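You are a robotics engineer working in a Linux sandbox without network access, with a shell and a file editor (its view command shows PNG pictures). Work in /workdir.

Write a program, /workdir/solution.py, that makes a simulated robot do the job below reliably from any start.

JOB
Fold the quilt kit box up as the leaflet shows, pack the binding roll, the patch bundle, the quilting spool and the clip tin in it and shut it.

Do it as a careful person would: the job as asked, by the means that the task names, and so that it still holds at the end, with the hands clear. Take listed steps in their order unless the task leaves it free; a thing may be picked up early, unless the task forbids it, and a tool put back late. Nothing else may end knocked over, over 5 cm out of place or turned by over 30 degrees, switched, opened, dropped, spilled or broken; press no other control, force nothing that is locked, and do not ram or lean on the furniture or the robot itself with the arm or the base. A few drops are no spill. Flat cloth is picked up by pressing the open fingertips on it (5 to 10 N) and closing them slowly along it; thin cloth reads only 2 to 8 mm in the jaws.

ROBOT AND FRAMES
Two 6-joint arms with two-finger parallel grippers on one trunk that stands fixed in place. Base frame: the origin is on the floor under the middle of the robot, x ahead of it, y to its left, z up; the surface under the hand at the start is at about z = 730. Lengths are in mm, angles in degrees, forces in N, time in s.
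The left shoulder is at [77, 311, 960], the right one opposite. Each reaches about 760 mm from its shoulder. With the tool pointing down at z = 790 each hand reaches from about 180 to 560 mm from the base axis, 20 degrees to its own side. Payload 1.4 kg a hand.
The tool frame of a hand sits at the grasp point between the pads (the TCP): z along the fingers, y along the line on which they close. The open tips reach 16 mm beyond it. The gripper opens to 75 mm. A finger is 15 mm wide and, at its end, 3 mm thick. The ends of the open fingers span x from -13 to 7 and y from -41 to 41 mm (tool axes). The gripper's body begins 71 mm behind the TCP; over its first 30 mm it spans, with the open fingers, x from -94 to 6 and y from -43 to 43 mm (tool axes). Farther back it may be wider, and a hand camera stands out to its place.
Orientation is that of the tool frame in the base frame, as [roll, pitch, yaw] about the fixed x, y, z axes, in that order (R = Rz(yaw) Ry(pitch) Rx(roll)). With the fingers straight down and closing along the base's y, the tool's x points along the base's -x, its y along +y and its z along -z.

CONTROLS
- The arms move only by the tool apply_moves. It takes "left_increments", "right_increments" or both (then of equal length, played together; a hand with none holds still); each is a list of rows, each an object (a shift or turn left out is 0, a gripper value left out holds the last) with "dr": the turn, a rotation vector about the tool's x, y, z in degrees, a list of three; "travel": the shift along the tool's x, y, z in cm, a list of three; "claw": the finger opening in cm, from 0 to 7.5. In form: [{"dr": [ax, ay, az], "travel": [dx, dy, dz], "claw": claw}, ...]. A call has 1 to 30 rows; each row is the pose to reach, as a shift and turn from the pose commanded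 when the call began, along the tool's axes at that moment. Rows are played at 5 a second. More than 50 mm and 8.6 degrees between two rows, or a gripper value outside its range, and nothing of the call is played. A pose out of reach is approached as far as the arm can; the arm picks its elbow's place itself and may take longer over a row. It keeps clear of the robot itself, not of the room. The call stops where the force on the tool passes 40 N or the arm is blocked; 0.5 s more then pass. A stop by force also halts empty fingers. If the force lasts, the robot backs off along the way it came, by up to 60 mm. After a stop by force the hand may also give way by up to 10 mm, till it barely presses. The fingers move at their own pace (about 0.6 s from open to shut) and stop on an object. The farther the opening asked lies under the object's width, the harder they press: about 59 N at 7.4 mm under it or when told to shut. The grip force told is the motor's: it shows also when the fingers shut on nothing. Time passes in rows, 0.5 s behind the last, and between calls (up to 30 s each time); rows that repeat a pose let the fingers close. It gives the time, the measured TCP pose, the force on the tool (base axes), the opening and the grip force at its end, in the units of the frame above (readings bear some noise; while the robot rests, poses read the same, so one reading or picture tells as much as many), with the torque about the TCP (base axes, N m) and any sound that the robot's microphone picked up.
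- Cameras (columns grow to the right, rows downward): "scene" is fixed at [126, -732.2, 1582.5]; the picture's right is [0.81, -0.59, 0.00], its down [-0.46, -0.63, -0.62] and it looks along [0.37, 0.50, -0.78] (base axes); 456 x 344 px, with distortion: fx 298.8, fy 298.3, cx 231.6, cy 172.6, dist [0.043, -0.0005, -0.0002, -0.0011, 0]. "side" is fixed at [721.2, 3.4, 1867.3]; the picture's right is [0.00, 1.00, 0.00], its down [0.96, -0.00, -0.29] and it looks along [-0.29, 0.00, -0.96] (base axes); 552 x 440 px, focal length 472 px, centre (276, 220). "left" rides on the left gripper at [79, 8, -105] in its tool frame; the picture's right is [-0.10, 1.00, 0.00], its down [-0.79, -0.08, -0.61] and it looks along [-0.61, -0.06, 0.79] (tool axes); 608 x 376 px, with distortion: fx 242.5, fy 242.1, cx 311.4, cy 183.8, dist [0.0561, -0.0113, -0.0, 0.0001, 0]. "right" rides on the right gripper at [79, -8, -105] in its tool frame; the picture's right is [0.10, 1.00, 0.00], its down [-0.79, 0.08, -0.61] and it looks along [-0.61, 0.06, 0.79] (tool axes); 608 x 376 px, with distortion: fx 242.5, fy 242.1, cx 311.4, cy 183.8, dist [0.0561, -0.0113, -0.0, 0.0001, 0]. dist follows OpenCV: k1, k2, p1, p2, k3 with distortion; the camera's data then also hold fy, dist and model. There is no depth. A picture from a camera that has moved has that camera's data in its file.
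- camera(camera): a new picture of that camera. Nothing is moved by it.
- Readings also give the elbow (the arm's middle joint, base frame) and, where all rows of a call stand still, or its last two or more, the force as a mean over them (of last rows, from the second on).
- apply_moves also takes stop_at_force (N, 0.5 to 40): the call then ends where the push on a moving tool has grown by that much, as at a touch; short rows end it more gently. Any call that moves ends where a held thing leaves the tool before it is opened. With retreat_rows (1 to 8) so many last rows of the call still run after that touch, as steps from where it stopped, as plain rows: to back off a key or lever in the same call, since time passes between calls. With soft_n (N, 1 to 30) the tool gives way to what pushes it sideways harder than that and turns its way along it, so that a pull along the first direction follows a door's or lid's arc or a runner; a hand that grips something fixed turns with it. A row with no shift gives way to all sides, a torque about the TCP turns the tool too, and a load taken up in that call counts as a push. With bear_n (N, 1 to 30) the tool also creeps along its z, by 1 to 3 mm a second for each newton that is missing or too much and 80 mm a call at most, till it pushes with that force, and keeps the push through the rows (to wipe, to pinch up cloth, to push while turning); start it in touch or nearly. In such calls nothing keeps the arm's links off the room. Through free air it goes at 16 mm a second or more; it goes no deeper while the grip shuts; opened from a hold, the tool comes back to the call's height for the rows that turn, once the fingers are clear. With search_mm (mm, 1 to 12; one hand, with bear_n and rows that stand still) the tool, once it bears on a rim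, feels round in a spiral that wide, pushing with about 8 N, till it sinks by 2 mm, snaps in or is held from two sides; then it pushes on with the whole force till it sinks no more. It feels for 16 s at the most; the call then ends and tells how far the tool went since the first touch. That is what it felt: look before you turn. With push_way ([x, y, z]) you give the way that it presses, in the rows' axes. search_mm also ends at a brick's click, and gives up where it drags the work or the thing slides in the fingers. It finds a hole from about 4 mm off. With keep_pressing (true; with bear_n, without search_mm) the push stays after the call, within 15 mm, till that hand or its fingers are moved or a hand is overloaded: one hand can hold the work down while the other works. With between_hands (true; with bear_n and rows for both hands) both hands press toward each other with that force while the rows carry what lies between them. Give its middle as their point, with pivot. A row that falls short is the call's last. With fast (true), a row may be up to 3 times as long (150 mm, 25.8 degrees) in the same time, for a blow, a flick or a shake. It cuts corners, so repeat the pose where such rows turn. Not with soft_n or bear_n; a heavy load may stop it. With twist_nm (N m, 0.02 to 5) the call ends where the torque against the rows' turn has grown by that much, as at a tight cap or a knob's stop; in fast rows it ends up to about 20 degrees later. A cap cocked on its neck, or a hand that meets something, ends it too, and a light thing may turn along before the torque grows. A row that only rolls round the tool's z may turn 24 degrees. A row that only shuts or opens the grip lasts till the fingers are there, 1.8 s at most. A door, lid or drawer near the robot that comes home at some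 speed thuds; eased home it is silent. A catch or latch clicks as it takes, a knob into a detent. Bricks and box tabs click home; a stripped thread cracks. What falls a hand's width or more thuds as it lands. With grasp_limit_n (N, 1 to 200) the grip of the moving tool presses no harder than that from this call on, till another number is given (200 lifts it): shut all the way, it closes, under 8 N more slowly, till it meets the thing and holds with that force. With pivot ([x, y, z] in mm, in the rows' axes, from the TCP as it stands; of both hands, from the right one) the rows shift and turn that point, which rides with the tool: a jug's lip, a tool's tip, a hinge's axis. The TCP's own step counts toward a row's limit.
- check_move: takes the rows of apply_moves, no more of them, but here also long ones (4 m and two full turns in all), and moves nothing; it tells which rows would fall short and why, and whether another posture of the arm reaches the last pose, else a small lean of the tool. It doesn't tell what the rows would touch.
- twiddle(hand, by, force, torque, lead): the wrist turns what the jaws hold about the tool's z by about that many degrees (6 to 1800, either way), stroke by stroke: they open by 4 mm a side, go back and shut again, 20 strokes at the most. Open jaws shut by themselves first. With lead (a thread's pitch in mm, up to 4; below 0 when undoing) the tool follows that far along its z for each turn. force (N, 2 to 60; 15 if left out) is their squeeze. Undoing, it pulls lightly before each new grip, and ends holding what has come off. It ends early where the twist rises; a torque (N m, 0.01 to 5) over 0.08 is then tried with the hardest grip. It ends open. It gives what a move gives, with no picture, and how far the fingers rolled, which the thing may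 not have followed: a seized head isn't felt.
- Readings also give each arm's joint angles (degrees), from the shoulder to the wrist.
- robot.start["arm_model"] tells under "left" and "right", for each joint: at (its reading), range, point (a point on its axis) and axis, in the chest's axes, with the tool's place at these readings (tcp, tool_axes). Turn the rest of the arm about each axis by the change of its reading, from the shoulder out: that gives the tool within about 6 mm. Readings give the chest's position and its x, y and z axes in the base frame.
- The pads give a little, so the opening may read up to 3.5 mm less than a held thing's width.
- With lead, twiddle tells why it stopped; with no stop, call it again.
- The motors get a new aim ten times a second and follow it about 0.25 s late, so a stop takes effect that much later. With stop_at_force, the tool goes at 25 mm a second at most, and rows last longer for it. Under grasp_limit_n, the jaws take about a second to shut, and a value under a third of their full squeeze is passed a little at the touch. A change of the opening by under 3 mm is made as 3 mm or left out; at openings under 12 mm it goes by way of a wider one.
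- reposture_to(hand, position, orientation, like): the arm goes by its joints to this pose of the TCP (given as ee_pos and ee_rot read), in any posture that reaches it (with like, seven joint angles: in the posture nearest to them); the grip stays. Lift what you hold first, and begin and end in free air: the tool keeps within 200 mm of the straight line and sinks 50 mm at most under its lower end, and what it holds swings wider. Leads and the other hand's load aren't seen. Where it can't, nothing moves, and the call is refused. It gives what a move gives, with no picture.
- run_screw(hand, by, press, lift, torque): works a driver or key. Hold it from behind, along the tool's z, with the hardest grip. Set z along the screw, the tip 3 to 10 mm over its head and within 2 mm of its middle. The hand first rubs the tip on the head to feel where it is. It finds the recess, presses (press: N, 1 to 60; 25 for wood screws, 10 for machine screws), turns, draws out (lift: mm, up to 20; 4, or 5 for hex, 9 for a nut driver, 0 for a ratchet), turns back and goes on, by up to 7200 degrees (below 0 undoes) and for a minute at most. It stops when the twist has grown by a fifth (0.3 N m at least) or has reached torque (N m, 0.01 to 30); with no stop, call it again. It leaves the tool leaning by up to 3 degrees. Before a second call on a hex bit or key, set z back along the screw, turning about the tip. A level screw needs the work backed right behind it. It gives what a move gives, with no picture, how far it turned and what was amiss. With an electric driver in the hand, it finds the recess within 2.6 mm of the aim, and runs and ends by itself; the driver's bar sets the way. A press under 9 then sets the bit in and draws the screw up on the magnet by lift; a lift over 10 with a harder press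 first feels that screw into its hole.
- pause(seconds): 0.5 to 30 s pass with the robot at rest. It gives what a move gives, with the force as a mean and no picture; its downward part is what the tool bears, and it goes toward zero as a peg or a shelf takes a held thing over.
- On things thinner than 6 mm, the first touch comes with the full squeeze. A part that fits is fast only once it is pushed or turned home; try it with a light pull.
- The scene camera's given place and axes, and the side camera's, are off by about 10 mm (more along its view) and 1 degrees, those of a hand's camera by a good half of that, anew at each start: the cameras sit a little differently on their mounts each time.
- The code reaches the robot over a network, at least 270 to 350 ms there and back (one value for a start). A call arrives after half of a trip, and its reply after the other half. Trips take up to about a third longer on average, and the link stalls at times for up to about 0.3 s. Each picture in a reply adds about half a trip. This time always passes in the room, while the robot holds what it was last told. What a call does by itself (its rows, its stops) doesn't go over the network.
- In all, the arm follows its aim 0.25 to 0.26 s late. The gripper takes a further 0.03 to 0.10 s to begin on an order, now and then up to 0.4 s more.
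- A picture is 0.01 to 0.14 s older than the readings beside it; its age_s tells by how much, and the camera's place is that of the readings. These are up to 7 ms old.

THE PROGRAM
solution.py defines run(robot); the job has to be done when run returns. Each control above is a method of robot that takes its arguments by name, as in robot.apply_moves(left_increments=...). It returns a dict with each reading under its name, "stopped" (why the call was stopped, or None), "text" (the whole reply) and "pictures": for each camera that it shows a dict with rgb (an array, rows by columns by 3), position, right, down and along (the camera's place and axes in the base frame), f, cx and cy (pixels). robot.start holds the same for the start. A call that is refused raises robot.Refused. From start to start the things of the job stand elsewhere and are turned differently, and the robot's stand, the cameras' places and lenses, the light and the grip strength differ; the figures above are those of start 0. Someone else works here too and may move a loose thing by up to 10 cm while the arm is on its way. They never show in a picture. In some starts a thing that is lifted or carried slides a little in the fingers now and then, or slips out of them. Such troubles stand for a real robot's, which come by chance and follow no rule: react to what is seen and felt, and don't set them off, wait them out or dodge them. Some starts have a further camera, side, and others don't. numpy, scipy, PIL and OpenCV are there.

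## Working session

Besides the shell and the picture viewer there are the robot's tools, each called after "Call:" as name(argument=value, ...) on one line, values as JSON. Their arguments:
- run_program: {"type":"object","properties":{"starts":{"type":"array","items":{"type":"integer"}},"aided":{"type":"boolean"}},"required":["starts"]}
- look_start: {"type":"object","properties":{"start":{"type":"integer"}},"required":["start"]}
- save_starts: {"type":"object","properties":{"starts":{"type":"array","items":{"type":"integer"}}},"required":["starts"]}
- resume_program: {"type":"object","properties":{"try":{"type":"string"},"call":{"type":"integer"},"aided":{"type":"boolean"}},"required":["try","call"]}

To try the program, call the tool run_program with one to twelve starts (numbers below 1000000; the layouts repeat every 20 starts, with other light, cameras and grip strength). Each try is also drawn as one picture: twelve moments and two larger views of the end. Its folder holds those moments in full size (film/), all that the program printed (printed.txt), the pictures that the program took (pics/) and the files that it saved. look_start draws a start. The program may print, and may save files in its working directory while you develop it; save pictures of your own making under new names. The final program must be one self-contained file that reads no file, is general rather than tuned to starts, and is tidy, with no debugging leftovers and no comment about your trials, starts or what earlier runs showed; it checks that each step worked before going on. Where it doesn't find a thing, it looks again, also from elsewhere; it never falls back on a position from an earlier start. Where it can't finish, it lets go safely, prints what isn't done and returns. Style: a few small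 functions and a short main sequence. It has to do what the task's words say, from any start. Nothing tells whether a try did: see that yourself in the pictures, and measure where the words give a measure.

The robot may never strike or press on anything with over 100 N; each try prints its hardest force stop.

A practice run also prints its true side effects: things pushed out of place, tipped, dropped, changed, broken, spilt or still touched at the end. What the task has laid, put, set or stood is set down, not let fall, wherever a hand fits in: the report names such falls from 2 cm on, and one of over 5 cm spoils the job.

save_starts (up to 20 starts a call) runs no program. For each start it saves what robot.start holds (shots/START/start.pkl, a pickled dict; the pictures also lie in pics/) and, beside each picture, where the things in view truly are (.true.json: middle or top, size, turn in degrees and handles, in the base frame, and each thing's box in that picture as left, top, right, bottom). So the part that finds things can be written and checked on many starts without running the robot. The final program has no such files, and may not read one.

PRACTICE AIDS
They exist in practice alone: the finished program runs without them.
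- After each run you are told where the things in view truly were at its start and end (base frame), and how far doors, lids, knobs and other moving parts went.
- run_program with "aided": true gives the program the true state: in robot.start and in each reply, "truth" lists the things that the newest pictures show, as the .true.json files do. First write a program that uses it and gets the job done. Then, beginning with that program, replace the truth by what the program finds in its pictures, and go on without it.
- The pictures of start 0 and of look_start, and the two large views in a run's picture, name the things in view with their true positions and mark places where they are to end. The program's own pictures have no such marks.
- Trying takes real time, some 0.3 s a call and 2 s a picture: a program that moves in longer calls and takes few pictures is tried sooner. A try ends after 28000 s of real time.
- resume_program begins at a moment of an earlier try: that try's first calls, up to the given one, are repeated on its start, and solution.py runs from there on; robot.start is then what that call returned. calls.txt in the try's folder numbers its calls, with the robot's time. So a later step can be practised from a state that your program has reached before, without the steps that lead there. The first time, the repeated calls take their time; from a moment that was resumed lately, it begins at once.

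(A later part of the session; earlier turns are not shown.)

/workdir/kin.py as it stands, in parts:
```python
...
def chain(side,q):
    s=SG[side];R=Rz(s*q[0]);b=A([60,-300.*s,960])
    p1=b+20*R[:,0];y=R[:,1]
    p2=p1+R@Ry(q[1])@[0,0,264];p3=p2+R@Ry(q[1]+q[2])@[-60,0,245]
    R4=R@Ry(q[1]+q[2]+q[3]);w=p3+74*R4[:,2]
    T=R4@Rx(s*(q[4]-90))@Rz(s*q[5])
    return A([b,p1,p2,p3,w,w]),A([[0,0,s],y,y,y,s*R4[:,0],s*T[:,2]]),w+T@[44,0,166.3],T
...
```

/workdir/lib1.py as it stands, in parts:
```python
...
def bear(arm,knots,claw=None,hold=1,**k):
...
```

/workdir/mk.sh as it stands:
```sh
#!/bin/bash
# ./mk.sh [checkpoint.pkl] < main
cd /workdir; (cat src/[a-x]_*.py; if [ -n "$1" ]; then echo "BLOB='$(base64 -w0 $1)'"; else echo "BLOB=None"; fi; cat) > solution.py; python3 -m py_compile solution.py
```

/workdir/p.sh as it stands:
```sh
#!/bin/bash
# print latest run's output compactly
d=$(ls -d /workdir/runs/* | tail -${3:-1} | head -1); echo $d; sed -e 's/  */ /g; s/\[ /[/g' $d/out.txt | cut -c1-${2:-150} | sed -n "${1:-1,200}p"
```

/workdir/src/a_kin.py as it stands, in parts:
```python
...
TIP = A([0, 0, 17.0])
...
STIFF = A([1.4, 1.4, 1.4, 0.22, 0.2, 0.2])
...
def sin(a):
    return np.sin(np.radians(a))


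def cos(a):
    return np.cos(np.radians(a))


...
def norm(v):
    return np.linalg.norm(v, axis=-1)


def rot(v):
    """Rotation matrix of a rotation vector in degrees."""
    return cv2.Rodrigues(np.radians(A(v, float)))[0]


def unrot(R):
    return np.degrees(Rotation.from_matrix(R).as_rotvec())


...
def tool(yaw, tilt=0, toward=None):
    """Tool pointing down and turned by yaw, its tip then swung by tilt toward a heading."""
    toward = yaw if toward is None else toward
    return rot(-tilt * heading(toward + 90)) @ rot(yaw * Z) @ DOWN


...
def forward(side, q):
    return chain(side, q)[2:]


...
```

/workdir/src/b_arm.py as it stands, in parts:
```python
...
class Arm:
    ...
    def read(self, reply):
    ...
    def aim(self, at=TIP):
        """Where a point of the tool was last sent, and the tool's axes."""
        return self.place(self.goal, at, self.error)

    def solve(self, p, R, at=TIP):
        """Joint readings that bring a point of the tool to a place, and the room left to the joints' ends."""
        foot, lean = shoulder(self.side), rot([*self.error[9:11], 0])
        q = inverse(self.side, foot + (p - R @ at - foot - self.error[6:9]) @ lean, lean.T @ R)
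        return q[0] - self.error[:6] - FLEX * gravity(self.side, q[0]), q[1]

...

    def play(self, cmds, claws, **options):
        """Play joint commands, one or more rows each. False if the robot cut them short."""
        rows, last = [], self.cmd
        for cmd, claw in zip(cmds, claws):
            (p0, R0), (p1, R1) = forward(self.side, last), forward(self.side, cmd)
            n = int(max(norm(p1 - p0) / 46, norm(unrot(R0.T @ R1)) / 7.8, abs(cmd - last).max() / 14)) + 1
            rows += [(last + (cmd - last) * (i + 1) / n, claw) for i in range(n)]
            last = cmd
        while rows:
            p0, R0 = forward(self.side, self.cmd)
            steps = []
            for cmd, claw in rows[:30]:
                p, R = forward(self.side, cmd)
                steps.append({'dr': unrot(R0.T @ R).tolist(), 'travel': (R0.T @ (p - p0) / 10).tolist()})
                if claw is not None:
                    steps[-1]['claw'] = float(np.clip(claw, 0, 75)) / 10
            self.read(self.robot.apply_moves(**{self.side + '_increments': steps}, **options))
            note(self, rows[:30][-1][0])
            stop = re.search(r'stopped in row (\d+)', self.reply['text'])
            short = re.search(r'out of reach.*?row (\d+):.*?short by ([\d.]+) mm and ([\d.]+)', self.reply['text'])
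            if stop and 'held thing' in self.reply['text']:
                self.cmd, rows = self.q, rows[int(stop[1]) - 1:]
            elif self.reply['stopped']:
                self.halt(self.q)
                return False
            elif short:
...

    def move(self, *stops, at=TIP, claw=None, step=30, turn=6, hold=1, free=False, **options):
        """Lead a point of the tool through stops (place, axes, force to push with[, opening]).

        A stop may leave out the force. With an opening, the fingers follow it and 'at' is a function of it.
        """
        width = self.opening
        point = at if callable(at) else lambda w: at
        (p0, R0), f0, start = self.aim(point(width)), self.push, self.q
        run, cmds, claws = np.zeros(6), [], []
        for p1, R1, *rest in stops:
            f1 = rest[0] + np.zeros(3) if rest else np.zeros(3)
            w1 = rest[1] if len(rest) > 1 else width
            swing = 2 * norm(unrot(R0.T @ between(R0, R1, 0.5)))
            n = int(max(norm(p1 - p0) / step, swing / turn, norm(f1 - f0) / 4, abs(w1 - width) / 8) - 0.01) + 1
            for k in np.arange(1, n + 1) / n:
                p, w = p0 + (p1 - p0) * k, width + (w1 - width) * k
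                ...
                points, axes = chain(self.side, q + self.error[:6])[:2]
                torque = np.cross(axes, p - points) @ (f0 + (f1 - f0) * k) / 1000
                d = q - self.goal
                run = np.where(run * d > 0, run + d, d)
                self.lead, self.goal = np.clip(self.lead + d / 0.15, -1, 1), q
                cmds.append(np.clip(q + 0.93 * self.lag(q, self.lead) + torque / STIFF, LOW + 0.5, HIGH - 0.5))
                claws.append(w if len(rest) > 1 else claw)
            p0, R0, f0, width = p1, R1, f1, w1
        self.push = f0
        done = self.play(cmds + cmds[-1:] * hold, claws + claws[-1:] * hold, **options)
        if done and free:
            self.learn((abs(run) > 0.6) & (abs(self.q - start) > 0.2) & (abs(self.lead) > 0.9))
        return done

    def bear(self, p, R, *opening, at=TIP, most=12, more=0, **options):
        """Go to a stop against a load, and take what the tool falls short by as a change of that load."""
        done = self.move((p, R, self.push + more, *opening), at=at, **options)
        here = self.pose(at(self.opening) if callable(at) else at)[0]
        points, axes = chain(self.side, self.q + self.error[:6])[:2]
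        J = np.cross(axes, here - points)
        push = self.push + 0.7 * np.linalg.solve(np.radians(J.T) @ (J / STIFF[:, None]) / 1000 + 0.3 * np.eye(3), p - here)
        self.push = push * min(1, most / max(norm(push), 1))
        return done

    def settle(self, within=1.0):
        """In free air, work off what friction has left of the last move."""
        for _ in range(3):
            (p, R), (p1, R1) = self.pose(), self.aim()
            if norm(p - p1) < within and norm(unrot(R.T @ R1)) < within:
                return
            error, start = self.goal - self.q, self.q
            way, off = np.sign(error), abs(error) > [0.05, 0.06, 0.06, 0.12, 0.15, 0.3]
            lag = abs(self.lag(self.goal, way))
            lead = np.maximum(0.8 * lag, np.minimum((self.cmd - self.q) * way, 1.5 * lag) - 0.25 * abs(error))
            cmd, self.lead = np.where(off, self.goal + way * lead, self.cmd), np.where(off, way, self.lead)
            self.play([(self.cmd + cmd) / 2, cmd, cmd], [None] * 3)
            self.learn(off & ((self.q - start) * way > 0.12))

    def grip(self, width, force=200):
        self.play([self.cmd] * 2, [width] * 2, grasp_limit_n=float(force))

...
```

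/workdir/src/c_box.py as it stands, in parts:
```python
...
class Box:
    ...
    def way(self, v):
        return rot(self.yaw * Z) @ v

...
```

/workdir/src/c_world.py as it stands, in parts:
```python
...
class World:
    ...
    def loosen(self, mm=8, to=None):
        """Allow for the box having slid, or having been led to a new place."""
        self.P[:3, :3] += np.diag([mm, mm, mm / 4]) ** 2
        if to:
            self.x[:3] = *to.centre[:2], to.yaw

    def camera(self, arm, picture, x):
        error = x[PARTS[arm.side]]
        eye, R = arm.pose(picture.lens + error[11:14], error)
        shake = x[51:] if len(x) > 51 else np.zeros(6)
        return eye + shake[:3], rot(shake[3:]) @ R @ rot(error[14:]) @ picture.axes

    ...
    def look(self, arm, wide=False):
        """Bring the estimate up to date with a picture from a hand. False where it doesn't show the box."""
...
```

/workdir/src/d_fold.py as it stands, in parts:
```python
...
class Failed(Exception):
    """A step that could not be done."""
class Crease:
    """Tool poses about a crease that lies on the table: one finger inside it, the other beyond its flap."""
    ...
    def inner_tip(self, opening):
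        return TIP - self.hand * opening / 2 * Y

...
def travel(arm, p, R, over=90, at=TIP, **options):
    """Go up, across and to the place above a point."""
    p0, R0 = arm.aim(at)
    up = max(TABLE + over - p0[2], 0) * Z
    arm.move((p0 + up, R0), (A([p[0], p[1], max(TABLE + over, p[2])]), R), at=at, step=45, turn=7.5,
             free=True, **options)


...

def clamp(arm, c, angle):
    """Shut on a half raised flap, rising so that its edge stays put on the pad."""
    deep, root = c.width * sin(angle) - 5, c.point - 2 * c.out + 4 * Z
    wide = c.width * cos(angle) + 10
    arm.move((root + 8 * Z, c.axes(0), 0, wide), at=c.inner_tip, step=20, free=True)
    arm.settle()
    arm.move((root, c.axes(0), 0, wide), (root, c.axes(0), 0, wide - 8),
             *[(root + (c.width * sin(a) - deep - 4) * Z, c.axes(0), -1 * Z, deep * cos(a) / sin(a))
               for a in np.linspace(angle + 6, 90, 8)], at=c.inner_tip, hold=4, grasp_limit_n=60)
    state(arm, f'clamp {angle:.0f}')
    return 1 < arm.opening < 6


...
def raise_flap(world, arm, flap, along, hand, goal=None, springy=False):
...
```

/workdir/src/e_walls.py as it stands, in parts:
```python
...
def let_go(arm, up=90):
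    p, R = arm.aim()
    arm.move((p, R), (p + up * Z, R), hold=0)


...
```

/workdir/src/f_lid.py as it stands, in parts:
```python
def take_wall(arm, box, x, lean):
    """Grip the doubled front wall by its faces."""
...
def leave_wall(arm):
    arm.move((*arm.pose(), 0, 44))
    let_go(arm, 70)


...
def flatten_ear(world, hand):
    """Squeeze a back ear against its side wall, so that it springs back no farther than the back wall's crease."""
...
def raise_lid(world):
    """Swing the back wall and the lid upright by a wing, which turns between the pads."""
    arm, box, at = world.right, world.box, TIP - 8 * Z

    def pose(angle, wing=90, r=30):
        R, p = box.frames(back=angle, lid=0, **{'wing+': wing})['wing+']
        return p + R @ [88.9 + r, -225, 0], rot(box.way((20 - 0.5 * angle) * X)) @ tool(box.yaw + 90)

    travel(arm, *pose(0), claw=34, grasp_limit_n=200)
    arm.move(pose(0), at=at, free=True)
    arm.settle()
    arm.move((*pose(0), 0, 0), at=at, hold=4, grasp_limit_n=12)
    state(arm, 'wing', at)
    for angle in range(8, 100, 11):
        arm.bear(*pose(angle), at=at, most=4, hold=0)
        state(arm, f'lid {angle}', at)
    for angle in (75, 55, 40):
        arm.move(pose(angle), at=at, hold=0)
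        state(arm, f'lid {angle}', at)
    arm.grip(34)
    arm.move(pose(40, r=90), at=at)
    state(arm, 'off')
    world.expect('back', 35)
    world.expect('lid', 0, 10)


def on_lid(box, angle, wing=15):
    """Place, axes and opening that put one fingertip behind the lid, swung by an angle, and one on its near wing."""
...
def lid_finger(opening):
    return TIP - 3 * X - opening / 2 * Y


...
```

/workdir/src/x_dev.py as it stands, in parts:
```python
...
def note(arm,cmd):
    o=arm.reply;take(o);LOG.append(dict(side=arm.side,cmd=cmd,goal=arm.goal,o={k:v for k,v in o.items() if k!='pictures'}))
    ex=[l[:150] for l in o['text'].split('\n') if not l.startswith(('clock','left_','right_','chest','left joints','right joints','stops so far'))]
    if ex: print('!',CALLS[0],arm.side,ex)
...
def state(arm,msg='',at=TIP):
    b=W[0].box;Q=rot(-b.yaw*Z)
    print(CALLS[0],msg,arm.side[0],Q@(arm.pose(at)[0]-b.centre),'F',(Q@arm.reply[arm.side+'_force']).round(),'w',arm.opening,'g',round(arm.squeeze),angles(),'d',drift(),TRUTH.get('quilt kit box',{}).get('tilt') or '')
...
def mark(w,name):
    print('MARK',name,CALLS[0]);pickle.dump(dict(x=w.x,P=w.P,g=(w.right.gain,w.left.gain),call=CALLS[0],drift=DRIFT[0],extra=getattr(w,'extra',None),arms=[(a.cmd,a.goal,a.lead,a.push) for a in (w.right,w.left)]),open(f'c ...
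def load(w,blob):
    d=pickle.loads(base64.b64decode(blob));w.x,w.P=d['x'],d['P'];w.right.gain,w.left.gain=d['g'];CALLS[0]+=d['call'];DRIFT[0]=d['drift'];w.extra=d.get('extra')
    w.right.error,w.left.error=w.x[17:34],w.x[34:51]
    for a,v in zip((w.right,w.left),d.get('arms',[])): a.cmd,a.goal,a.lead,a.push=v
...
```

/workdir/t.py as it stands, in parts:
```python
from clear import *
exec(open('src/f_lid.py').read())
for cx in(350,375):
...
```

Call:
resume_program(try="078_start16", call=555, aided=true)

```text
start 16: the program ran to its end; ended at 1090 s after 29 calls; force stops 0; side effects: kit box roll is still touched; kit box lid is still touched; kit box flap is still touched; picture: runs/080_start16/film.png
truly, at the start (base frame, mm): quilt kit box middle [431.0, -170.0, 731.0], turned 176.0 degrees; binding roll middle [299.0, 189.0, 753.0], turned -90.0 degrees; quilt kit box inside top [431.0, -172.0, 733.0], turned 176.0 degrees; patch bundle middle [423.0, 125.0, 749.0], turned -86.0 degrees; quilting spool middle [326.0, 117.0, 755.0], turned -90.0 degrees; clip tin middle [401.0, 195.0, 747.0], turned -93.0 degrees; quilt kit box right front ear middle [321.0, -52.0, 731.0], turned to -0.0 degrees (shut 90.0, open 0.0); quilt kit box right side middle [313.0, -161.0, 731.0], turned to 0.0 degrees (shut 90.0, open 0.0); parts board middle [361.0, 157.0, 734.0], turned -90.0 degrees; quilt kit box front wall middle [439.0, -61.0, 731.0], turned to -0.0 degrees (shut 90.0, open 0.0); quilt kit box right back ear middle [305.0, -270.0, 731.0], turned to 0.0 degrees (shut 90.0, open 0.0); quilt kit box wall top middle [441.0, -33.0, 731.0], turned to -0.0 degrees (shut 90.0, open 0.0); quilt kit box inner wall middle [444.0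, -5.0, 731.0], turned to -0.0 degrees (shut 90.0, open 0.0); quilt kit box back wall middle [423.0, -279.0, 731.0], turned to -0.0 degrees (shut 90.0, open 0.0); quilt kit box right lid wing middle [307.0, -378.0, 731.0], turned to 0.0 degrees (shut 90.0, open 0.0); quilt kit box left front ear middle [558.0, -69.0, 731.0], turned to -0.0 degrees (shut 90.0, open 0.0)
truly, at the end (base frame, mm): quilt kit box middle [377.0, -120.0, 731.0], turned 179.0 degrees; binding roll middle [299.0, 189.0, 753.0], turned -90.0 degrees; quilt kit box inside top [377.0, -122.0, 733.0], turned 179.0 degrees; patch bundle middle [423.0, 125.0, 749.0], turned -86.0 degrees; quilting spool middle [326.0, 117.0, 755.0], turned -90.0 degrees; clip tin middle [401.0, 195.0, 747.0], turned -93.0 degrees; quilt kit box wall top middle [378.0, -40.0, 781.0], turned to 91.1 degrees (shut 90.0, open 0.0); quilt kit box right front ear middle [314.0, -39.0, 757.0], turned to 90.6 degrees (shut 90.0, open 0.0); quilt kit box right lid wing middle [287.0, -122.0, 808.0], turned to 87.8 degrees (shut 90.0, open 0.0); quilt kit box front wall middle [378.0, -36.0, 757.0], turned to 90.6 degrees (shut 90.0, open 0.0); quilt kit box inner wall middle [378.0, -43.0, 757.0], turned to 88.1 degrees (shut 90.0, open 0.0); quilt kit box lid flap middle [378.0, -54.0, 850.0], turned to 74.3 degrees (shut 90.0, open 0.0); quilt kit box right side middle [283.0, -118.0, 757.0], turned to 89.9 degrees (shut 90.0, open 0.0); quilt kit box lid middle [376.0, -136.0, 823.0], turned to 57.9 degrees (shut 90.0, open 0.0); quilt kit box right back ear middle [310.0, -198.0, 757.0], turned to 93.4 degrees (shut 90.0, open 0.0); quilt kit box left lid wing middle [466.0, -125.0, 808.0], turned to 89.8 degrees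 (shut 90.0, open 0.0)
truly, parts that move: quilt kit box right front ear turns from 90 (shut) to 0 (open) degrees: -0 at the start, -0 to 90.6 on the way, 90.6 at the end; quilt kit box right side turns from 90 (shut) to 0 (open) degrees: 0 at the start, 0 to 90 on the way, 89.9 at the end; quilt kit box front wall turns from 90 (shut) to 0 (open) degrees: -0 at the start, -0 to 90.6 on the way, 90.6 at the end; quilt kit box right back ear turns from 90 (shut) to 0 (open) degrees: 0 at the start, 0 to 172 on the way, 93.4 at the end; quilt kit box wall top turns from 90 (shut) to 0 (open) degrees: -0 at the start, -0 to 91.1 on the way, 91.1 at the end; quilt kit box inner wall turns from 90 (shut) to 0 (open) degrees: -0 at the start, -0 to 91.4 on the way, 88.1 at the end; quilt kit box back wall turns from 90 (shut) to 0 (open) degrees: -0 at the start, -0.1 to 90.5 on the way, 31.8 at the end; quilt kit box right lid wing turns from 90 (shut) to 0 (open) degrees: 0 at the start, 0 to 98.5 on the way, 87.8 at the end
FAILED the lid is stuck
```

```bash
cd /workdir && ./p.sh 1,60 170
```

```text
/workdir/runs/080_start16
slant 35
557 look l 38 0 [372.9 -119.5 -2.1] moved [-1.9 -0.2 -0.4] d [1.1 1.7 0.2] tuck=65(74) back ear-=89(94) wing-=41(45)
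560 hold l [-39.8 76.6 54.6] F [0. 5. 24.] w 9.0 g 0 front=91 top=89 inner=90 back=32 tuck=74 side-=90 front ear-=90 back ear-=94 wing-=45 side+=91 back ear+=91 wing+=90 
MARK ridge 560
563 shut 32 [-55. -283.1 81.9] r [-53.5 -286.5 81.9] F [4. -3. 0.] w 67.9 g 0 tuck=94 d [1.1 1.7 0.2] 
564 shut 44 [-55. -251.7 115.8] r [-51.7 -256.9 116.8] F [-1. -2. -4.] w 67.9 g 0 tuck=80 d [1.1 1.7 0.2] 
565 shut 57 [-55. -213. 143.2] r [-51.2 -224.8 147.5] F [-2. -4. 1.] w 67.9 g 0 tuck=78 d [1.1 0.7 0.2] 
566 shut 69 [-55. -168.6 162.7] r [-49.1 -184.8 173. ] F [-0. -7. 12.] w 67.9 g 0 lid=6 tuck=75 d [1.1 0.7 0.2] 
567 shut 82 [-55. -121.1 173.6] r [-59.7 -121.8 170.7] F [5. -3. 2.] w 67.9 g 0 d [1.1 0.7 0.2] 
568 shut 94 [-55. -81.2 175.4] r [-59.3 -77.2 174.8] F [6. -1. 3.] w 67.9 g 0 d [1.1 0.7 0.2] 
569 shut 107 [-55. -51.2 170.3] r [-58. -54. 166.5] F [5. -2. 2.] w 67.9 g 0 lid=15 d [1.1 0.7 0.2] 
MARK up 569
570 shut 110 [-55. -45.1 168.3] r [-52.7 -43.8 170.7] F [6. -1. 2.] w 64.7 g 0 lid=19 d [1.1 0.7 0.2] 
571 shut 110 [-55. -45.1 168.3] r [-57. -45.4 167.6] F [4. 0. 2.] w 62.0 g 0 wing-=51 d [1.1 0.7 0.2] 
572 shut 110 [-55. -45.1 168.3] r [-58. -45.2 167. ] F [2. 0. 2.] w 56.2 g 1 wing-=64 d [1.1 0.7 0.2] 
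573 shut 110 [-55. -45.1 168.3] r [-57.4 -45.1 165.8] F [2. 1. 3.] w 53.4 g 1 lid=21 wing-=75 d [1.1 0.7 0.2] 
574 shut 110 [-55. -45.1 168.3] r [-60.3 -43.6 164.3] F [-3. -2. 4.] w 45.6 g 1 wing-=84 d [2.1 0.7 0.2] 
575 shut 110 [-55. -45.1 168.3] r [-58.3 -45.9 165.7] F [-3. -3. 4.] w 42.9 g 1 top=91 wing-=94 d [3.1 0.7 0.9] 
576 shut 116 [-55. -33.1 163.4] r [-57. -35.8 162.2] F [-3. -1. 4.] w 42.9 g 1 lid=26 wing-=95 d [3.1 0.7 0.9] 
577 shut 122 [-55. -21.7 157.3] r [-57.2 -22.8 154.4] F [-5. -7. -4.] w 42.9 g 1 inner=88 lid=33 d [3.1 0.7 0.9] 
578 shut 128 [-55. -11. 150.] r [-56.4 -13.3 148.8] F [-5. -7. -2.] w 42.9 g 0 lid=38 wing-=97 d [3.1 0.7 0.9] 
579 shut 134 [-55. -1.1 141.6] r [-55.7 -2.2 139.8] F [-4. -7. -2.] w 42.9 g 1 lid=44 d [3.1 0.7 0.9] 
580 shut 140 [-55. 7.8 132.2] r [-55.8 6.3 132.4] F [-3. 0. 4.] w 42.9 g 0 lid=50 d [3.1 0.7 0.9] 
581 shut 146 [-55. 15.8 122. ] r [-55.5 14.4 121.3] F [-3. -1. 3.] w 42.9 g 0 lid=56 d [3.1 0.7 0.9] 
582 shut 150 [-55. 20.4 114.7] r [-54.4 19.1 116.3] F [-4. -2. 5.] w 42.9 g 1 lid=58 d [3.1 0.7 0.9] 
MARK in 582
583 shut 151 [-55. 21.5 112.9] r [-49.4 21.4 118.7] F [-2. -2. -5.] w 52.6 g 1 wing-=88 d [3.1 0.7 0.9] 
584 shut 151 [-55. 21.5 112.9] r [-44.7 26.8 122.1] F [-0. -1. -4.] w 60.1 g 1 d [3.1 0.7 0.9] 
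FAILED the lid is stuck
```

```bash
cd /workdir && cat >> src/x_dev.py <<'EOF'
def watch(w,n=2,s=5):
    for i in range(n):
        w.robot.pause(seconds=s);w.robot.camera(camera='scene');print('  watch',[TRUTH[k]['now'] for k in('back','lid','tuck','wing-','wing+') if k in TRUTH],w.right.clicks)
EOF
cat > /tmp/m.txt <<'EOF'
def main(w):
    R,L=w.right,w.left
    arm, box = w.right, w.box
    p,Q,o=on_lid(box,150,15)
    arm.move((p,Q,0,75),(p+box.way([0,-30,70]),Q,0,75),at=lid_finger);state(arm,'off');watch(w)
    Q=rot(box.way(20*X))@tool(box.yaw+90)
    def on(a): return box(0,-84+130*sin(a),53+130*cos(a))
    travel(arm,on(40),Q,claw=0)
    last=50
    for a in (64,70,78,84,91):
        for b in np.linspace(last,a,4): arm.bear(on(b),Q,most=15)
        arm.bear(on(a),Q,most=15);state(arm,f'push {a} {(on(a)-box.centre)@rot(box.yaw*Z)}')
        if a==84:
            p, T = L.aim()
            L.move((p, T), (p + box.way([0, 10, 10]), T), (p + box.way([0, 110, 100]), T))
        arm.move((on(a)+50*Z,Q));watch(w);last=a-3
        mark(w,f'a{a}')
    watch(w,3,20)
EOF
./mk.sh runs/080_start16/ck_in.pkl < /tmp/m.txt
```

```text
(no output)
```

Call:
resume_program(try="080_start16", call=582, aided=true)

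```text
start 16: the program ran to its end; ended at 1272 s after 63 calls; force stops 1, the hardest at 40 N; side effects: kit box roll is still touched; picture: runs/081_start16/film.png
truly, at the start (base frame, mm): quilt kit box middle [431.0, -170.0, 731.0], turned 176.0 degrees; binding roll middle [299.0, 189.0, 753.0], turned -90.0 degrees; quilt kit box inside top [431.0, -172.0, 733.0], turned 176.0 degrees; patch bundle middle [423.0, 125.0, 749.0], turned -86.0 degrees; quilting spool middle [326.0, 117.0, 755.0], turned -90.0 degrees; clip tin middle [401.0, 195.0, 747.0], turned -93.0 degrees; quilt kit box right front ear middle [321.0, -52.0, 731.0], turned to -0.0 degrees (shut 90.0, open 0.0); quilt kit box right side middle [313.0, -161.0, 731.0], turned to 0.0 degrees (shut 90.0, open 0.0); parts board middle [361.0, 157.0, 734.0], turned -90.0 degrees; quilt kit box front wall middle [439.0, -61.0, 731.0], turned to -0.0 degrees (shut 90.0, open 0.0); quilt kit box right back ear middle [305.0, -270.0, 731.0], turned to 0.0 degrees (shut 90.0, open 0.0); quilt kit box wall top middle [441.0, -33.0, 731.0], turned to -0.0 degrees (shut 90.0, open 0.0); quilt kit box inner wall middle [444.0, -5.0, 731.0], turned to -0.0 degrees (shut 90.0, open 0.0); quilt kit box back wall middle [423.0, -279.0, 731.0], turned to -0.0 degrees (shut 90.0, open 0.0); quilt kit box right lid wing middle [307.0, -378.0, 731.0], turned to 0.0 degrees (shut 90.0, open 0.0); quilt kit box left front ear middle [558.0, -69.0, 731.0], turned to -0.0 degrees (shut 90.0, open 0.0)
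truly, at the end (base frame, mm): quilt kit box middle [378.0, -122.0, 732.0], turned 179.0 degrees; binding roll middle [299.0, 189.0, 753.0], turned -90.0 degrees; quilt kit box inside top [378.0, -123.0, 733.0], turned 179.0 degrees; patch bundle middle [423.0, 125.0, 749.0], turned -86.0 degrees; quilting spool middle [326.0, 117.0, 755.0], turned -90.0 degrees; clip tin middle [401.0, 195.0, 747.0], turned -93.0 degrees; quilt kit box wall top middle [379.0, -41.0, 781.0], turned to 94.9 degrees (shut 90.0, open 0.0); quilt kit box front wall middle [379.0, -37.0, 757.0], turned to 89.5 degrees (shut 90.0, open 0.0); quilt kit box inner wall middle [379.0, -44.0, 756.0], turned to 84.3 degrees (shut 90.0, open 0.0); quilt kit box right side middle [284.0, -121.0, 757.0], turned to 90.2 degrees (shut 90.0, open 0.0); quilt kit box left side middle [471.0, -123.0, 757.0], turned to 91.3 degrees (shut 90.0, open 0.0); quilt kit box lid flap middle [376.0, -244.0, 934.0], turned to 67.4 degrees (shut 90.0, open 0.0); quilt kit box right back ear middle [311.0, -200.0, 756.0], turned to 93.4 degrees (shut 90.0, open 0.0); quilt kit box lid middle [376.0, -252.0, 845.0], turned to 38.0 degrees (shut 90.0, open 0.0); quilt kit box left lid wing middle [466.0, -234.0, 851.0], turned to 89.5 degrees (shut 90.0, open 0.0); quilt kit box back wall middle [376.0, -224.0, 749.0], turned to 44.5 degrees (shut 90.0, open 0.0)
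truly, parts that move: quilt kit box right front ear turns from 90 (shut) to 0 (open) degrees: -0 at the start, -0 to -0 on the way, -0 at the end; quilt kit box right side turns from 90 (shut) to 0 (open) degrees: 0 at the start, 0 to 90.2 on the way, 90.2 at the end; quilt kit box front wall turns from 90 (shut) to 0 (open) degrees: -0 at the start, -0 to 90.6 on the way, 89.5 at the end; quilt kit box right back ear turns from 90 (shut) to 0 (open) degrees: 0 at the start, 0 to 93.5 on the way, 93.4 at the end; quilt kit box wall top turns from 90 (shut) to 0 (open) degrees: -0 at the start, -0 to 95 on the way, 94.9 at the end; quilt kit box inner wall turns from 90 (shut) to 0 (open) degrees: -0 at the start, -0 to 90.1 on the way, 84.3 at the end; quilt kit box back wall turns from 90 (shut) to 0 (open) degrees: -0 at the start, -0 to 90.6 on the way, 44.5 at the end; quilt kit box right lid wing turns from 90 (shut) to 0 (open) degrees: 0 at the start, 0 to 98.5 on the way, 37.4 at the end
```

```bash
cd /workdir && ./p.sh 1,60 170
```

```text
/workdir/runs/081_start16
583 off r [-86.2 -6.8 181.3] F [-1. -0. -3.] w 74.5 g 0 front=91 top=91 inner=88 back=90 lid=42 tuck=74 side-=90 back ear-=93 wing-=57 side+=91 wing+=90 d [3.1 0.7 0.9] 
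 watch [90.5, 41.8, 74.3, 56.6, 89.8] 0
 watch [90.5, 41.8, 74.3, 56.6, 89.8] 0
593 push 64 [-0. 32.8 110. ] r [-0.3 28.7 118.6] F [0. -4. 13.] w 0.0 g 43 top=93 inner=86 lid=61 tuck=72 wing-=29 d [3.1 0.7 0.9] 
 watch [89.4, 49.8, 73.2, 44.6, 89.8] 0
 watch [89.4, 49.8, 73.2, 44.6, 89.8] 0
MARK a64 598
603 push 70 [-0. 38.2 97.5] r [2.4 37. 115.6] F [-4. -6. 25.] w 0.0 g 42 top=95 inner=84 back=84 lid=69 tuck=65 wing-=23 d [3.1 -0.3 0.9] 
 watch [84.0, 58.5, 69.0, 37.7, 89.7] 0
 watch [84.0, 58.5, 69.0, 37.7, 89.7] 0
MARK a70 608
613 push 78 [0. 43.2 80. ] r [0.3 39.9 112.8] F [-5. -10. 32.] w 0.0 g 42 tuck=61 d [3.1 -0.3 1.4] 
 watch [84.1, 64.3, 66.8, 29.2, 89.6] 0
 watch [84.1, 64.2, 66.8, 29.3, 89.6] 0
MARK a78 618
623 push 84 [0. 45.3 66.6] r [0.9 45.4 112.7] F [-8. -10. 38.] w 0.0 g 42 tuck=58 d [3.1 -1.3 1.4] 
! 624 left ['stopped in row 3 (right hand): the force on the tool passed its limit at 40 N (the readings are from after the stop); the commanded pose is now the me']
 watch [45.9, 38.2, 63.8, 23.6, 89.6] 0
 watch [45.9, 38.2, 63.8, 23.6, 89.6] 0
MARK a84 629
634 push 91 [0. 46. 50.7] r [5.9 47.1 108.8] F [1. -1. 3.] w 0.0 g 0 back=44 lid=38 tuck=67 wing-=37 back ear+=89 d [4.1 -1.3 1.4] 
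 watch [44.5, 38.0, 67.4, 37.4, 89.6] 0
 watch [44.5, 38.0, 67.4, 37.4, 89.6] 0
MARK a91 639
 watch [44.5, 38.0, 67.4, 37.4, 89.5] 0
 watch [44.5, 38.0, 67.4, 37.4, 89.5] 0
 watch [44.5, 38.0, 67.4, 37.4, 89.5] 0
```

```bash
cd /workdir && cat > /tmp/m.txt <<'EOF'
def main(w):
    R,L=w.right,w.left
    arm, box = w.right, w.box
    def go(angle,wing,f,fx=0):
        p,Q,o=on_lid(box,angle,wing)
        n=box.way([fx,f*sin(angle),f*cos(angle)])
        arm.move((p,Q,n,o),at=lid_finger,hold=0)
        state(arm, f'shut {angle:.0f} {(p-box.centre)@rot(box.yaw*Z)}', lid_finger(arm.opening))
    print(arm.push)
    go(151,95,2,3);go(152,70,3,1);go(153,15,3)
    for a in (156,159,162,165,168,171): go(a,15,3.5)
    mark(w,'a171')
    p, T = L.aim()
    L.move((p, T), (p + box.way([0, 10, 10]), T), (p + box.way([0, 110, 100]), T))
    for a in (175,180): go(a,15,5)
    go(181,15,8)
    mark(w,'down')
    let_go(R,60);state(R,'up');watch(w,3)
EOF
./mk.sh runs/080_start16/ck_in.pkl < /tmp/m.txt
```

```text
(no output)
```

Call:
resume_program(try="080_start16", call=582, aided=true)

```text
start 16: the program ran to its end; ended at 1125 s after 20 calls; force stops 0; side effects: none; picture: runs/082_start16/film.png
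truly, at the start (base frame, mm): quilt kit box middle [431.0, -170.0, 731.0], turned 176.0 degrees; binding roll middle [299.0, 189.0, 753.0], turned -90.0 degrees; quilt kit box inside top [431.0, -172.0, 733.0], turned 176.0 degrees; patch bundle middle [423.0, 125.0, 749.0], turned -86.0 degrees; quilting spool middle [326.0, 117.0, 755.0], turned -90.0 degrees; clip tin middle [401.0, 195.0, 747.0], turned -93.0 degrees; quilt kit box right front ear middle [321.0, -52.0, 731.0], turned to -0.0 degrees (shut 90.0, open 0.0); quilt kit box right side middle [313.0, -161.0, 731.0], turned to 0.0 degrees (shut 90.0, open 0.0); parts board middle [361.0, 157.0, 734.0], turned -90.0 degrees; quilt kit box front wall middle [439.0, -61.0, 731.0], turned to -0.0 degrees (shut 90.0, open 0.0); quilt kit box right back ear middle [305.0, -270.0, 731.0], turned to 0.0 degrees (shut 90.0, open 0.0); quilt kit box wall top middle [441.0, -33.0, 731.0], turned to -0.0 degrees (shut 90.0, open 0.0); quilt kit box inner wall middle [444.0, -5.0, 731.0], turned to -0.0 degrees (shut 90.0, open 0.0); quilt kit box back wall middle [423.0, -279.0, 731.0], turned to -0.0 degrees (shut 90.0, open 0.0); quilt kit box right lid wing middle [307.0, -378.0, 731.0], turned to 0.0 degrees (shut 90.0, open 0.0); quilt kit box left front ear middle [558.0, -69.0, 731.0], turned to -0.0 degrees (shut 90.0, open 0.0)
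truly, at the end (base frame, mm): quilt kit box middle [367.0, -130.0, 732.0], turned 179.0 degrees; binding roll middle [299.0, 189.0, 753.0], turned -90.0 degrees; quilt kit box inside top [367.0, -131.0, 733.0], turned 179.0 degrees; patch bundle middle [423.0, 125.0, 749.0], turned -86.0 degrees; quilting spool middle [326.0, 117.0, 755.0], turned -90.0 degrees; clip tin middle [401.0, 195.0, 747.0], turned -93.0 degrees; quilt kit box right lid wing middle [277.0, -132.0, 787.0], turned to 87.8 degrees (shut 90.0, open 0.0); quilt kit box lid flap middle [368.0, -45.0, 826.0], turned to 19.1 degrees (shut 90.0, open 0.0); quilt kit box right side middle [274.0, -129.0, 757.0], turned to 89.8 degrees (shut 90.0, open 0.0); quilt kit box right front ear middle [304.0, -48.0, 757.0], turned to 89.6 degrees (shut 90.0, open 0.0); quilt kit box lid middle [367.0, -142.0, 804.0], turned to 77.5 degrees (shut 90.0, open 0.0); quilt kit box wall top middle [368.0, -49.0, 781.0], turned to 94.9 degrees (shut 90.0, open 0.0); quilt kit box inner wall middle [368.0, -53.0, 756.0], turned to 84.2 degrees (shut 90.0, open 0.0); quilt kit box front wall middle [368.0, -45.0, 757.0], turned to 89.5 degrees (shut 90.0, open 0.0); quilt kit box right back ear middle [301.0, -210.0, 757.0], turned to 89.3 degrees (shut 90.0, open 0.0); quilt kit box back wall middle [366.0, -216.0, 757.0], turned to 85.8 degrees (shut 90.0, open 0.0)
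truly, parts that move: quilt kit box right front ear turns from 90 (shut) to 0 (open) degrees: -0 at the start, -0 to 90.6 on the way, 89.6 at the end; quilt kit box right side turns from 90 (shut) to 0 (open) degrees: 0 at the start, 0 to 90 on the way, 89.8 at the end; quilt kit box front wall turns from 90 (shut) to 0 (open) degrees: -0 at the start, -0 to 90.6 on the way, 89.5 at the end; quilt kit box right back ear turns from 90 (shut) to 0 (open) degrees: 0 at the start, 0 to 93.4 on the way, 89.3 at the end; quilt kit box wall top turns from 90 (shut) to 0 (open) degrees: -0 at the start, -0 to 94.9 on the way, 94.9 at the end; quilt kit box inner wall turns from 90 (shut) to 0 (open) degrees: -0 at the start, -0 to 88.1 on the way, 84.2 at the end; quilt kit box back wall turns from 90 (shut) to 0 (open) degrees: -0 at the start, -0 to 90.5 on the way, 85.8 at the end; quilt kit box right lid wing turns from 90 (shut) to 0 (open) degrees: 0 at the start, 0 to 98.5 on the way, 87.8 at the end
```

```bash
cd /workdir && ./p.sh 1,60 170
```

```text
/workdir/runs/082_start16
[7.6 1.7 -1.7]
583 shut 151 [-55. 21.5 112.9] r [-53.1 20.7 116.5] F [-1. 1. -2.] w 46.0 g 3 front=91 top=91 inner=88 lid=58 tuck=74 side-=90 front ear-=90 back ear-=93 wing-=93 wing+=9
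584 shut 152 [-55. 22.6 111. ] r [-49.8 20.5 116.4] F [-2. -2. -2.] w 57.3 g 1 wing-=88 d [3.1 0.7 0.9] 
585 shut 153 [-55. 23.6 109.1] r [-46.7 21.6 116.3] F [-6. -6. 3.] w 68.6 g 1 d [3.1 0.7 0.9] 
586 shut 156 [-55. 26.4 103.3] r [-47.3 21.9 114.6] F [-2. -5. 12.] w 68.6 g 0 lid=62 tuck=70 d [3.1 0.7 0.9] 
587 shut 159 [-55. 29. 97.3] r [-47.4 19.9 111.2] F [-1. -6. 16.] w 68.2 g 0 top=94 inner=85 lid=68 tuck=62 back ear-=89 d [3.1 0.7 0.9] 
588 shut 162 [-55. 31.2 91.2] r [-47.2 20.3 110.2] F [-4. -8. 20.] w 68.2 g 0 tuck=60 d [3.1 0.7 0.9] 
589 shut 165 [-55. 33.1 85. ] r [-47.9 19.7 106.7] F [-5. -8. 25.] w 68.2 g 0 d [3.1 0.7 0.9] 
590 shut 168 [-55. 34.7 78.8] r [-47.7 20. 105.7] F [-8. -9. 30.] w 68.2 g 0 tuck=58 d [3.1 0.7 0.9] 
591 shut 171 [-55. 36. 72.4] r [-47.5 20.2 105.1] F [-11. -11. 34.] w 68.2 g 0 d [3.1 0.7 0.9] 
MARK a171 591
593 shut 175 [-55. 37.2 63.8] r [-58.3 30.2 59.9] F [1. 0. 5.] w 68.6 g 0 back=90 lid=87 tuck=21 d [-6.9 -9.3 1.4] 
594 shut 180 [-55. 37.8 53.1] r [-58.4 29.8 56.7] F [-3. -3. 15.] w 68.2 g 0 tuck=-4 d [-6.9 -9.3 1.4] 
595 shut 181 [-55. 37.8 50.9] r [-58.2 30.4 56.8] F [-3. -3. 19.] w 68.2 g 0 d [-6.9 -9.3 1.4] 
MARK down 595
596 up r [-79.8 43.9 111.9] F [-1. 0. -2.] w 68.6 g 0 back=86 lid=78 tuck=19 d [-6.9 -9.3 1.4] 
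 watch [85.8, 77.5, 19.1, 87.8, 89.7] 0
 watch [85.8, 77.5, 19.1, 87.8, 89.7] 0
 watch [85.8, 77.5, 19.1, 87.8, 89.7] 0
```

```bash
cd /workdir
python3 - <<'E'
import re
s=open('src/b_arm.py').read()
old=s[s.index("        while rows:\n            p0, R0 = forward"):s.index("            note(self, rows[:30]")]
s=s.replace(old,"""        while rows:
            self.read(self.robot.apply_moves(**self.increments(rows[:30]), **options))
""")
s=s.replace('''    def play(self, cmds''','''    def increments(self, rows):
        """Rows of joint commands and openings, in the form that the robot takes."""
        (p0, R0), steps = forward(self.side, self.cmd), []
        for cmd, claw in rows:
            p, R = forward(self.side, cmd)
            steps.append({'dr': unrot(R0.T @ R).tolist(), 'travel': (R0.T @ (p - p0) / 10).tolist()})
            if claw is not None:
                steps[-1]['claw'] = float(np.clip(claw, 0, 75)) / 10
        return {self.side + '_increments': steps}

    def play(self, cmds''')
s=s.replace('''    def move(self, *stops, at=TIP, claw=None, step=30, turn=6, hold=1, free=False, **options):
        """Lead a point of the tool through stops (place, axes, force to push with[, opening]).
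''','''    def plan(self, stops, at, claw=None, step=30, turn=6):
        """Joint commands and openings that lead a point of the tool through stops (place, axes, force, opening).
''')
s=s.replace("(p0, R0), f0, start = self.aim(point(width)), self.push, self.q","(p0, R0), f0 = self.aim(point(width)), self.push")
s=s.replace('''        self.push = f0
        done''','''        self.push = f0
        return cmds, claws, run

    def move(self, *stops, at=TIP, claw=None, step=30, turn=6, hold=1, free=False, **options):
        (cmds, claws, run), start = self.plan(stops, at, claw, step, turn), self.q
        done''')
old=s[s.index("    def bear("):s.index("    def settle(")]
s=s.replace(old,'''    def feel(self, at, most):
        """Take what a point of the tool has fallen short by as a change of the load on it. Gives that way."""
        at = at(self.opening) if callable(at) else at
        here = self.pose(at)[0]
        points, axes = chain(self.side, self.q + self.error[:6])[:2]
        J, short = np.cross(axes, here - points), self.aim(at)[0] - here
        push = self.push + 0.7 * np.linalg.solve(np.radians(J.T) @ (J / STIFF[:, None]) / 1000 + 0.3 * np.eye(3), short)
        self.push = push * min(1, most / max(norm(push), 1))
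        return short

    def bear(self, p, R, *opening, at=TIP, most=12, more=0, **options):
        """Go to a stop against a load."""
        self.move((p, R, self.push + more, *opening), at=at, **options)
        return self.feel(at, most)

''')
s+='''

def together(*jobs):
    """Let both arms make a short step at once. A job: arm, point of its tool, place, axes, change of load, opening."""
    rows = {}
    for arm, at, p, R, more, opening in jobs:
        cmd = arm.plan([(p, R, arm.push + more, opening)], at)[0][-1]
        rows.update(arm.increments([(arm.cmd + (cmd - arm.cmd) * k, opening) for k in (1 / 3, 2 / 3, 1)]))
        arm.cmd = cmd
    reply = jobs[0][0].robot.apply_moves(**rows)
    for arm, *_ in jobs:
        arm.read(reply)
    note(arm, arm.cmd)
    if reply['stopped'] or 'out of reach' in reply['text']:
        raise Failed('the hands cannot work together here')
    return [arm.feel(at, 12) for arm, at, *_ in jobs]
'''
open('src/b_arm.py','w').write(s)

s=open('src/d_fold.py').read()
s=s.replace("def clamp(arm, c, angle):","def clamp(arm, c, angle, force=60):").replace("hold=4, grasp_limit_n=60)","hold=4, grasp_limit_n=force)")
open('src/d_fold.py','w').write(s)
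s=open('src/f_lid.py').read()
old=s[s.index("    travel(arm, *pose(0), claw=34"):s.index("    state(arm, 'wing', at)")]
s=s.replace(old,'''    c = Crease(box, 'wing+', -5, -1)
    travel(arm, c.point, c.axes(0), 70, c.inner_tip(44), claw=44, grasp_limit_n=200)
    clamp(arm, c, 45, 15)
    arm.move(pose(0), at=at)
''').replace("wing=90, r=30","wing=90, r=28").replace("    arm.grip(34)\n    arm.move(pose(40, r=90), at=at)","    arm.grip(70)\n    arm.move(pose(40, r=90), at=at)")
open('src/f_lid.py','w').write(s)
E
cat > /tmp/m.txt <<'EOF'
def main(w):
    R,L=w.right,w.left
    raise_flap(w,R,'wing+',0,1,springy=True);mark(w,'w2')
    raise_flap(w,R,'tuck',20,-1);mark(w,'flaps')
    travel(R,w.box(-60,-120,190),tool(0),claw=75);w.loosen();w.look(R)
    take_wall(L,w.box,-60,15);L.move((*L.pose(),-8*Z))
    flatten_ear(w,-1);flatten_ear(w,1);mark(w,'ears')
    raise_lid(w)
    leave_wall(L);travel(L,w.box(0,200,130),tool(-30))
    travel(R,w.box(-60,-200,260),tool(-20),claw=75);w.loosen();w.look(R);state(R);mark(w,'lidup')
EOF
./mk.sh runs/078_start16/ck_w1.pkl < /tmp/m.txt
```

```text
(no output)
```

Call:
resume_program(try="078_start16", call=342, aided=true)

```text
start 16: the program ran to its end; ended at 974 s after 174 calls; force stops 0; side effects: none; picture: runs/083_start16/film.png
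truly, at the start (base frame, mm): quilt kit box middle [431.0, -170.0, 731.0], turned 176.0 degrees; binding roll middle [299.0, 189.0, 753.0], turned -90.0 degrees; quilt kit box inside top [431.0, -172.0, 733.0], turned 176.0 degrees; patch bundle middle [423.0, 125.0, 749.0], turned -86.0 degrees; quilting spool middle [326.0, 117.0, 755.0], turned -90.0 degrees; clip tin middle [401.0, 195.0, 747.0], turned -93.0 degrees; quilt kit box right front ear middle [321.0, -52.0, 731.0], turned to -0.0 degrees (shut 90.0, open 0.0); quilt kit box right side middle [313.0, -161.0, 731.0], turned to 0.0 degrees (shut 90.0, open 0.0); parts board middle [361.0, 157.0, 734.0], turned -90.0 degrees; quilt kit box front wall middle [439.0, -61.0, 731.0], turned to -0.0 degrees (shut 90.0, open 0.0); quilt kit box right back ear middle [305.0, -270.0, 731.0], turned to 0.0 degrees (shut 90.0, open 0.0); quilt kit box wall top middle [441.0, -33.0, 731.0], turned to -0.0 degrees (shut 90.0, open 0.0); quilt kit box inner wall middle [444.0, -5.0, 731.0], turned to -0.0 degrees (shut 90.0, open 0.0); quilt kit box back wall middle [423.0, -279.0, 731.0], turned to -0.0 degrees (shut 90.0, open 0.0); quilt kit box right lid wing middle [307.0, -378.0, 731.0], turned to 0.0 degrees (shut 90.0, open 0.0); quilt kit box left front ear middle [558.0, -69.0, 731.0], turned to -0.0 degrees (shut 90.0, open 0.0)
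truly, at the end (base frame, mm): quilt kit box middle [375.0, -114.0, 731.0], turned 178.0 degrees; binding roll middle [299.0, 189.0, 753.0], turned -90.0 degrees; quilt kit box inside top [375.0, -115.0, 733.0], turned 178.0 degrees; patch bundle middle [423.0, 125.0, 749.0], turned -86.0 degrees; quilting spool middle [326.0, 117.0, 755.0], turned -90.0 degrees; clip tin middle [401.0, 195.0, 747.0], turned -93.0 degrees; quilt kit box wall top middle [378.0, -33.0, 782.0], turned to 89.4 degrees (shut 90.0, open 0.0); parts board middle [361.0, 157.0, 734.0], turned -90.0 degrees; quilt kit box lid flap middle [367.0, -368.0, 862.0], turned to 73.9 degrees (shut 90.0, open 0.0); quilt kit box front wall middle [378.0, -29.0, 757.0], turned to 89.4 degrees (shut 90.0, open 0.0); quilt kit box inner wall middle [377.0, -36.0, 757.0], turned to 89.8 degrees (shut 90.0, open 0.0); quilt kit box right lid wing middle [267.0, -299.0, 814.0], turned to 44.6 degrees (shut 90.0, open 0.0); quilt kit box lid middle [369.0, -307.0, 800.0], turned to -0.2 degrees (shut 90.0, open 0.0); quilt kit box left lid wing middle [470.0, -305.0, 815.0], turned to 51.7 degrees (shut 90.0, open 0.0); quilt kit box left side middle [468.0, -116.0, 757.0], turned to 90.9 degrees (shut 90.0, open 0.0); quilt kit box right side middle [282.0, -111.0, 757.0], turned to 90.1 degrees (shut 90.0, open 0.0)
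truly, parts that move: quilt kit box right front ear turns from 90 (shut) to 0 (open) degrees: -0 at the start, -0 to -0 on the way, -0 at the end; quilt kit box right side turns from 90 (shut) to 0 (open) degrees: 0 at the start, 0 to 90.1 on the way, 90.1 at the end; quilt kit box front wall turns from 90 (shut) to 0 (open) degrees: -0 at the start, -0 to 90.5 on the way, 89.4 at the end; quilt kit box right back ear turns from 90 (shut) to 0 (open) degrees: 0 at the start, 0 to 171.1 on the way, 92.1 at the end; quilt kit box wall top turns from 90 (shut) to 0 (open) degrees: -0 at the start, -0 to 90.7 on the way, 89.4 at the end; quilt kit box inner wall turns from 90 (shut) to 0 (open) degrees: -0 at the start, -0 to 91 on the way, 89.8 at the end; quilt kit box back wall turns from 90 (shut) to 0 (open) degrees: -0 at the start, -0.1 to 90.5 on the way, 32.3 at the end; quilt kit box right lid wing turns from 90 (shut) to 0 (open) degrees: 0 at the start, 0 to 85 on the way, 44.6 at the end
```

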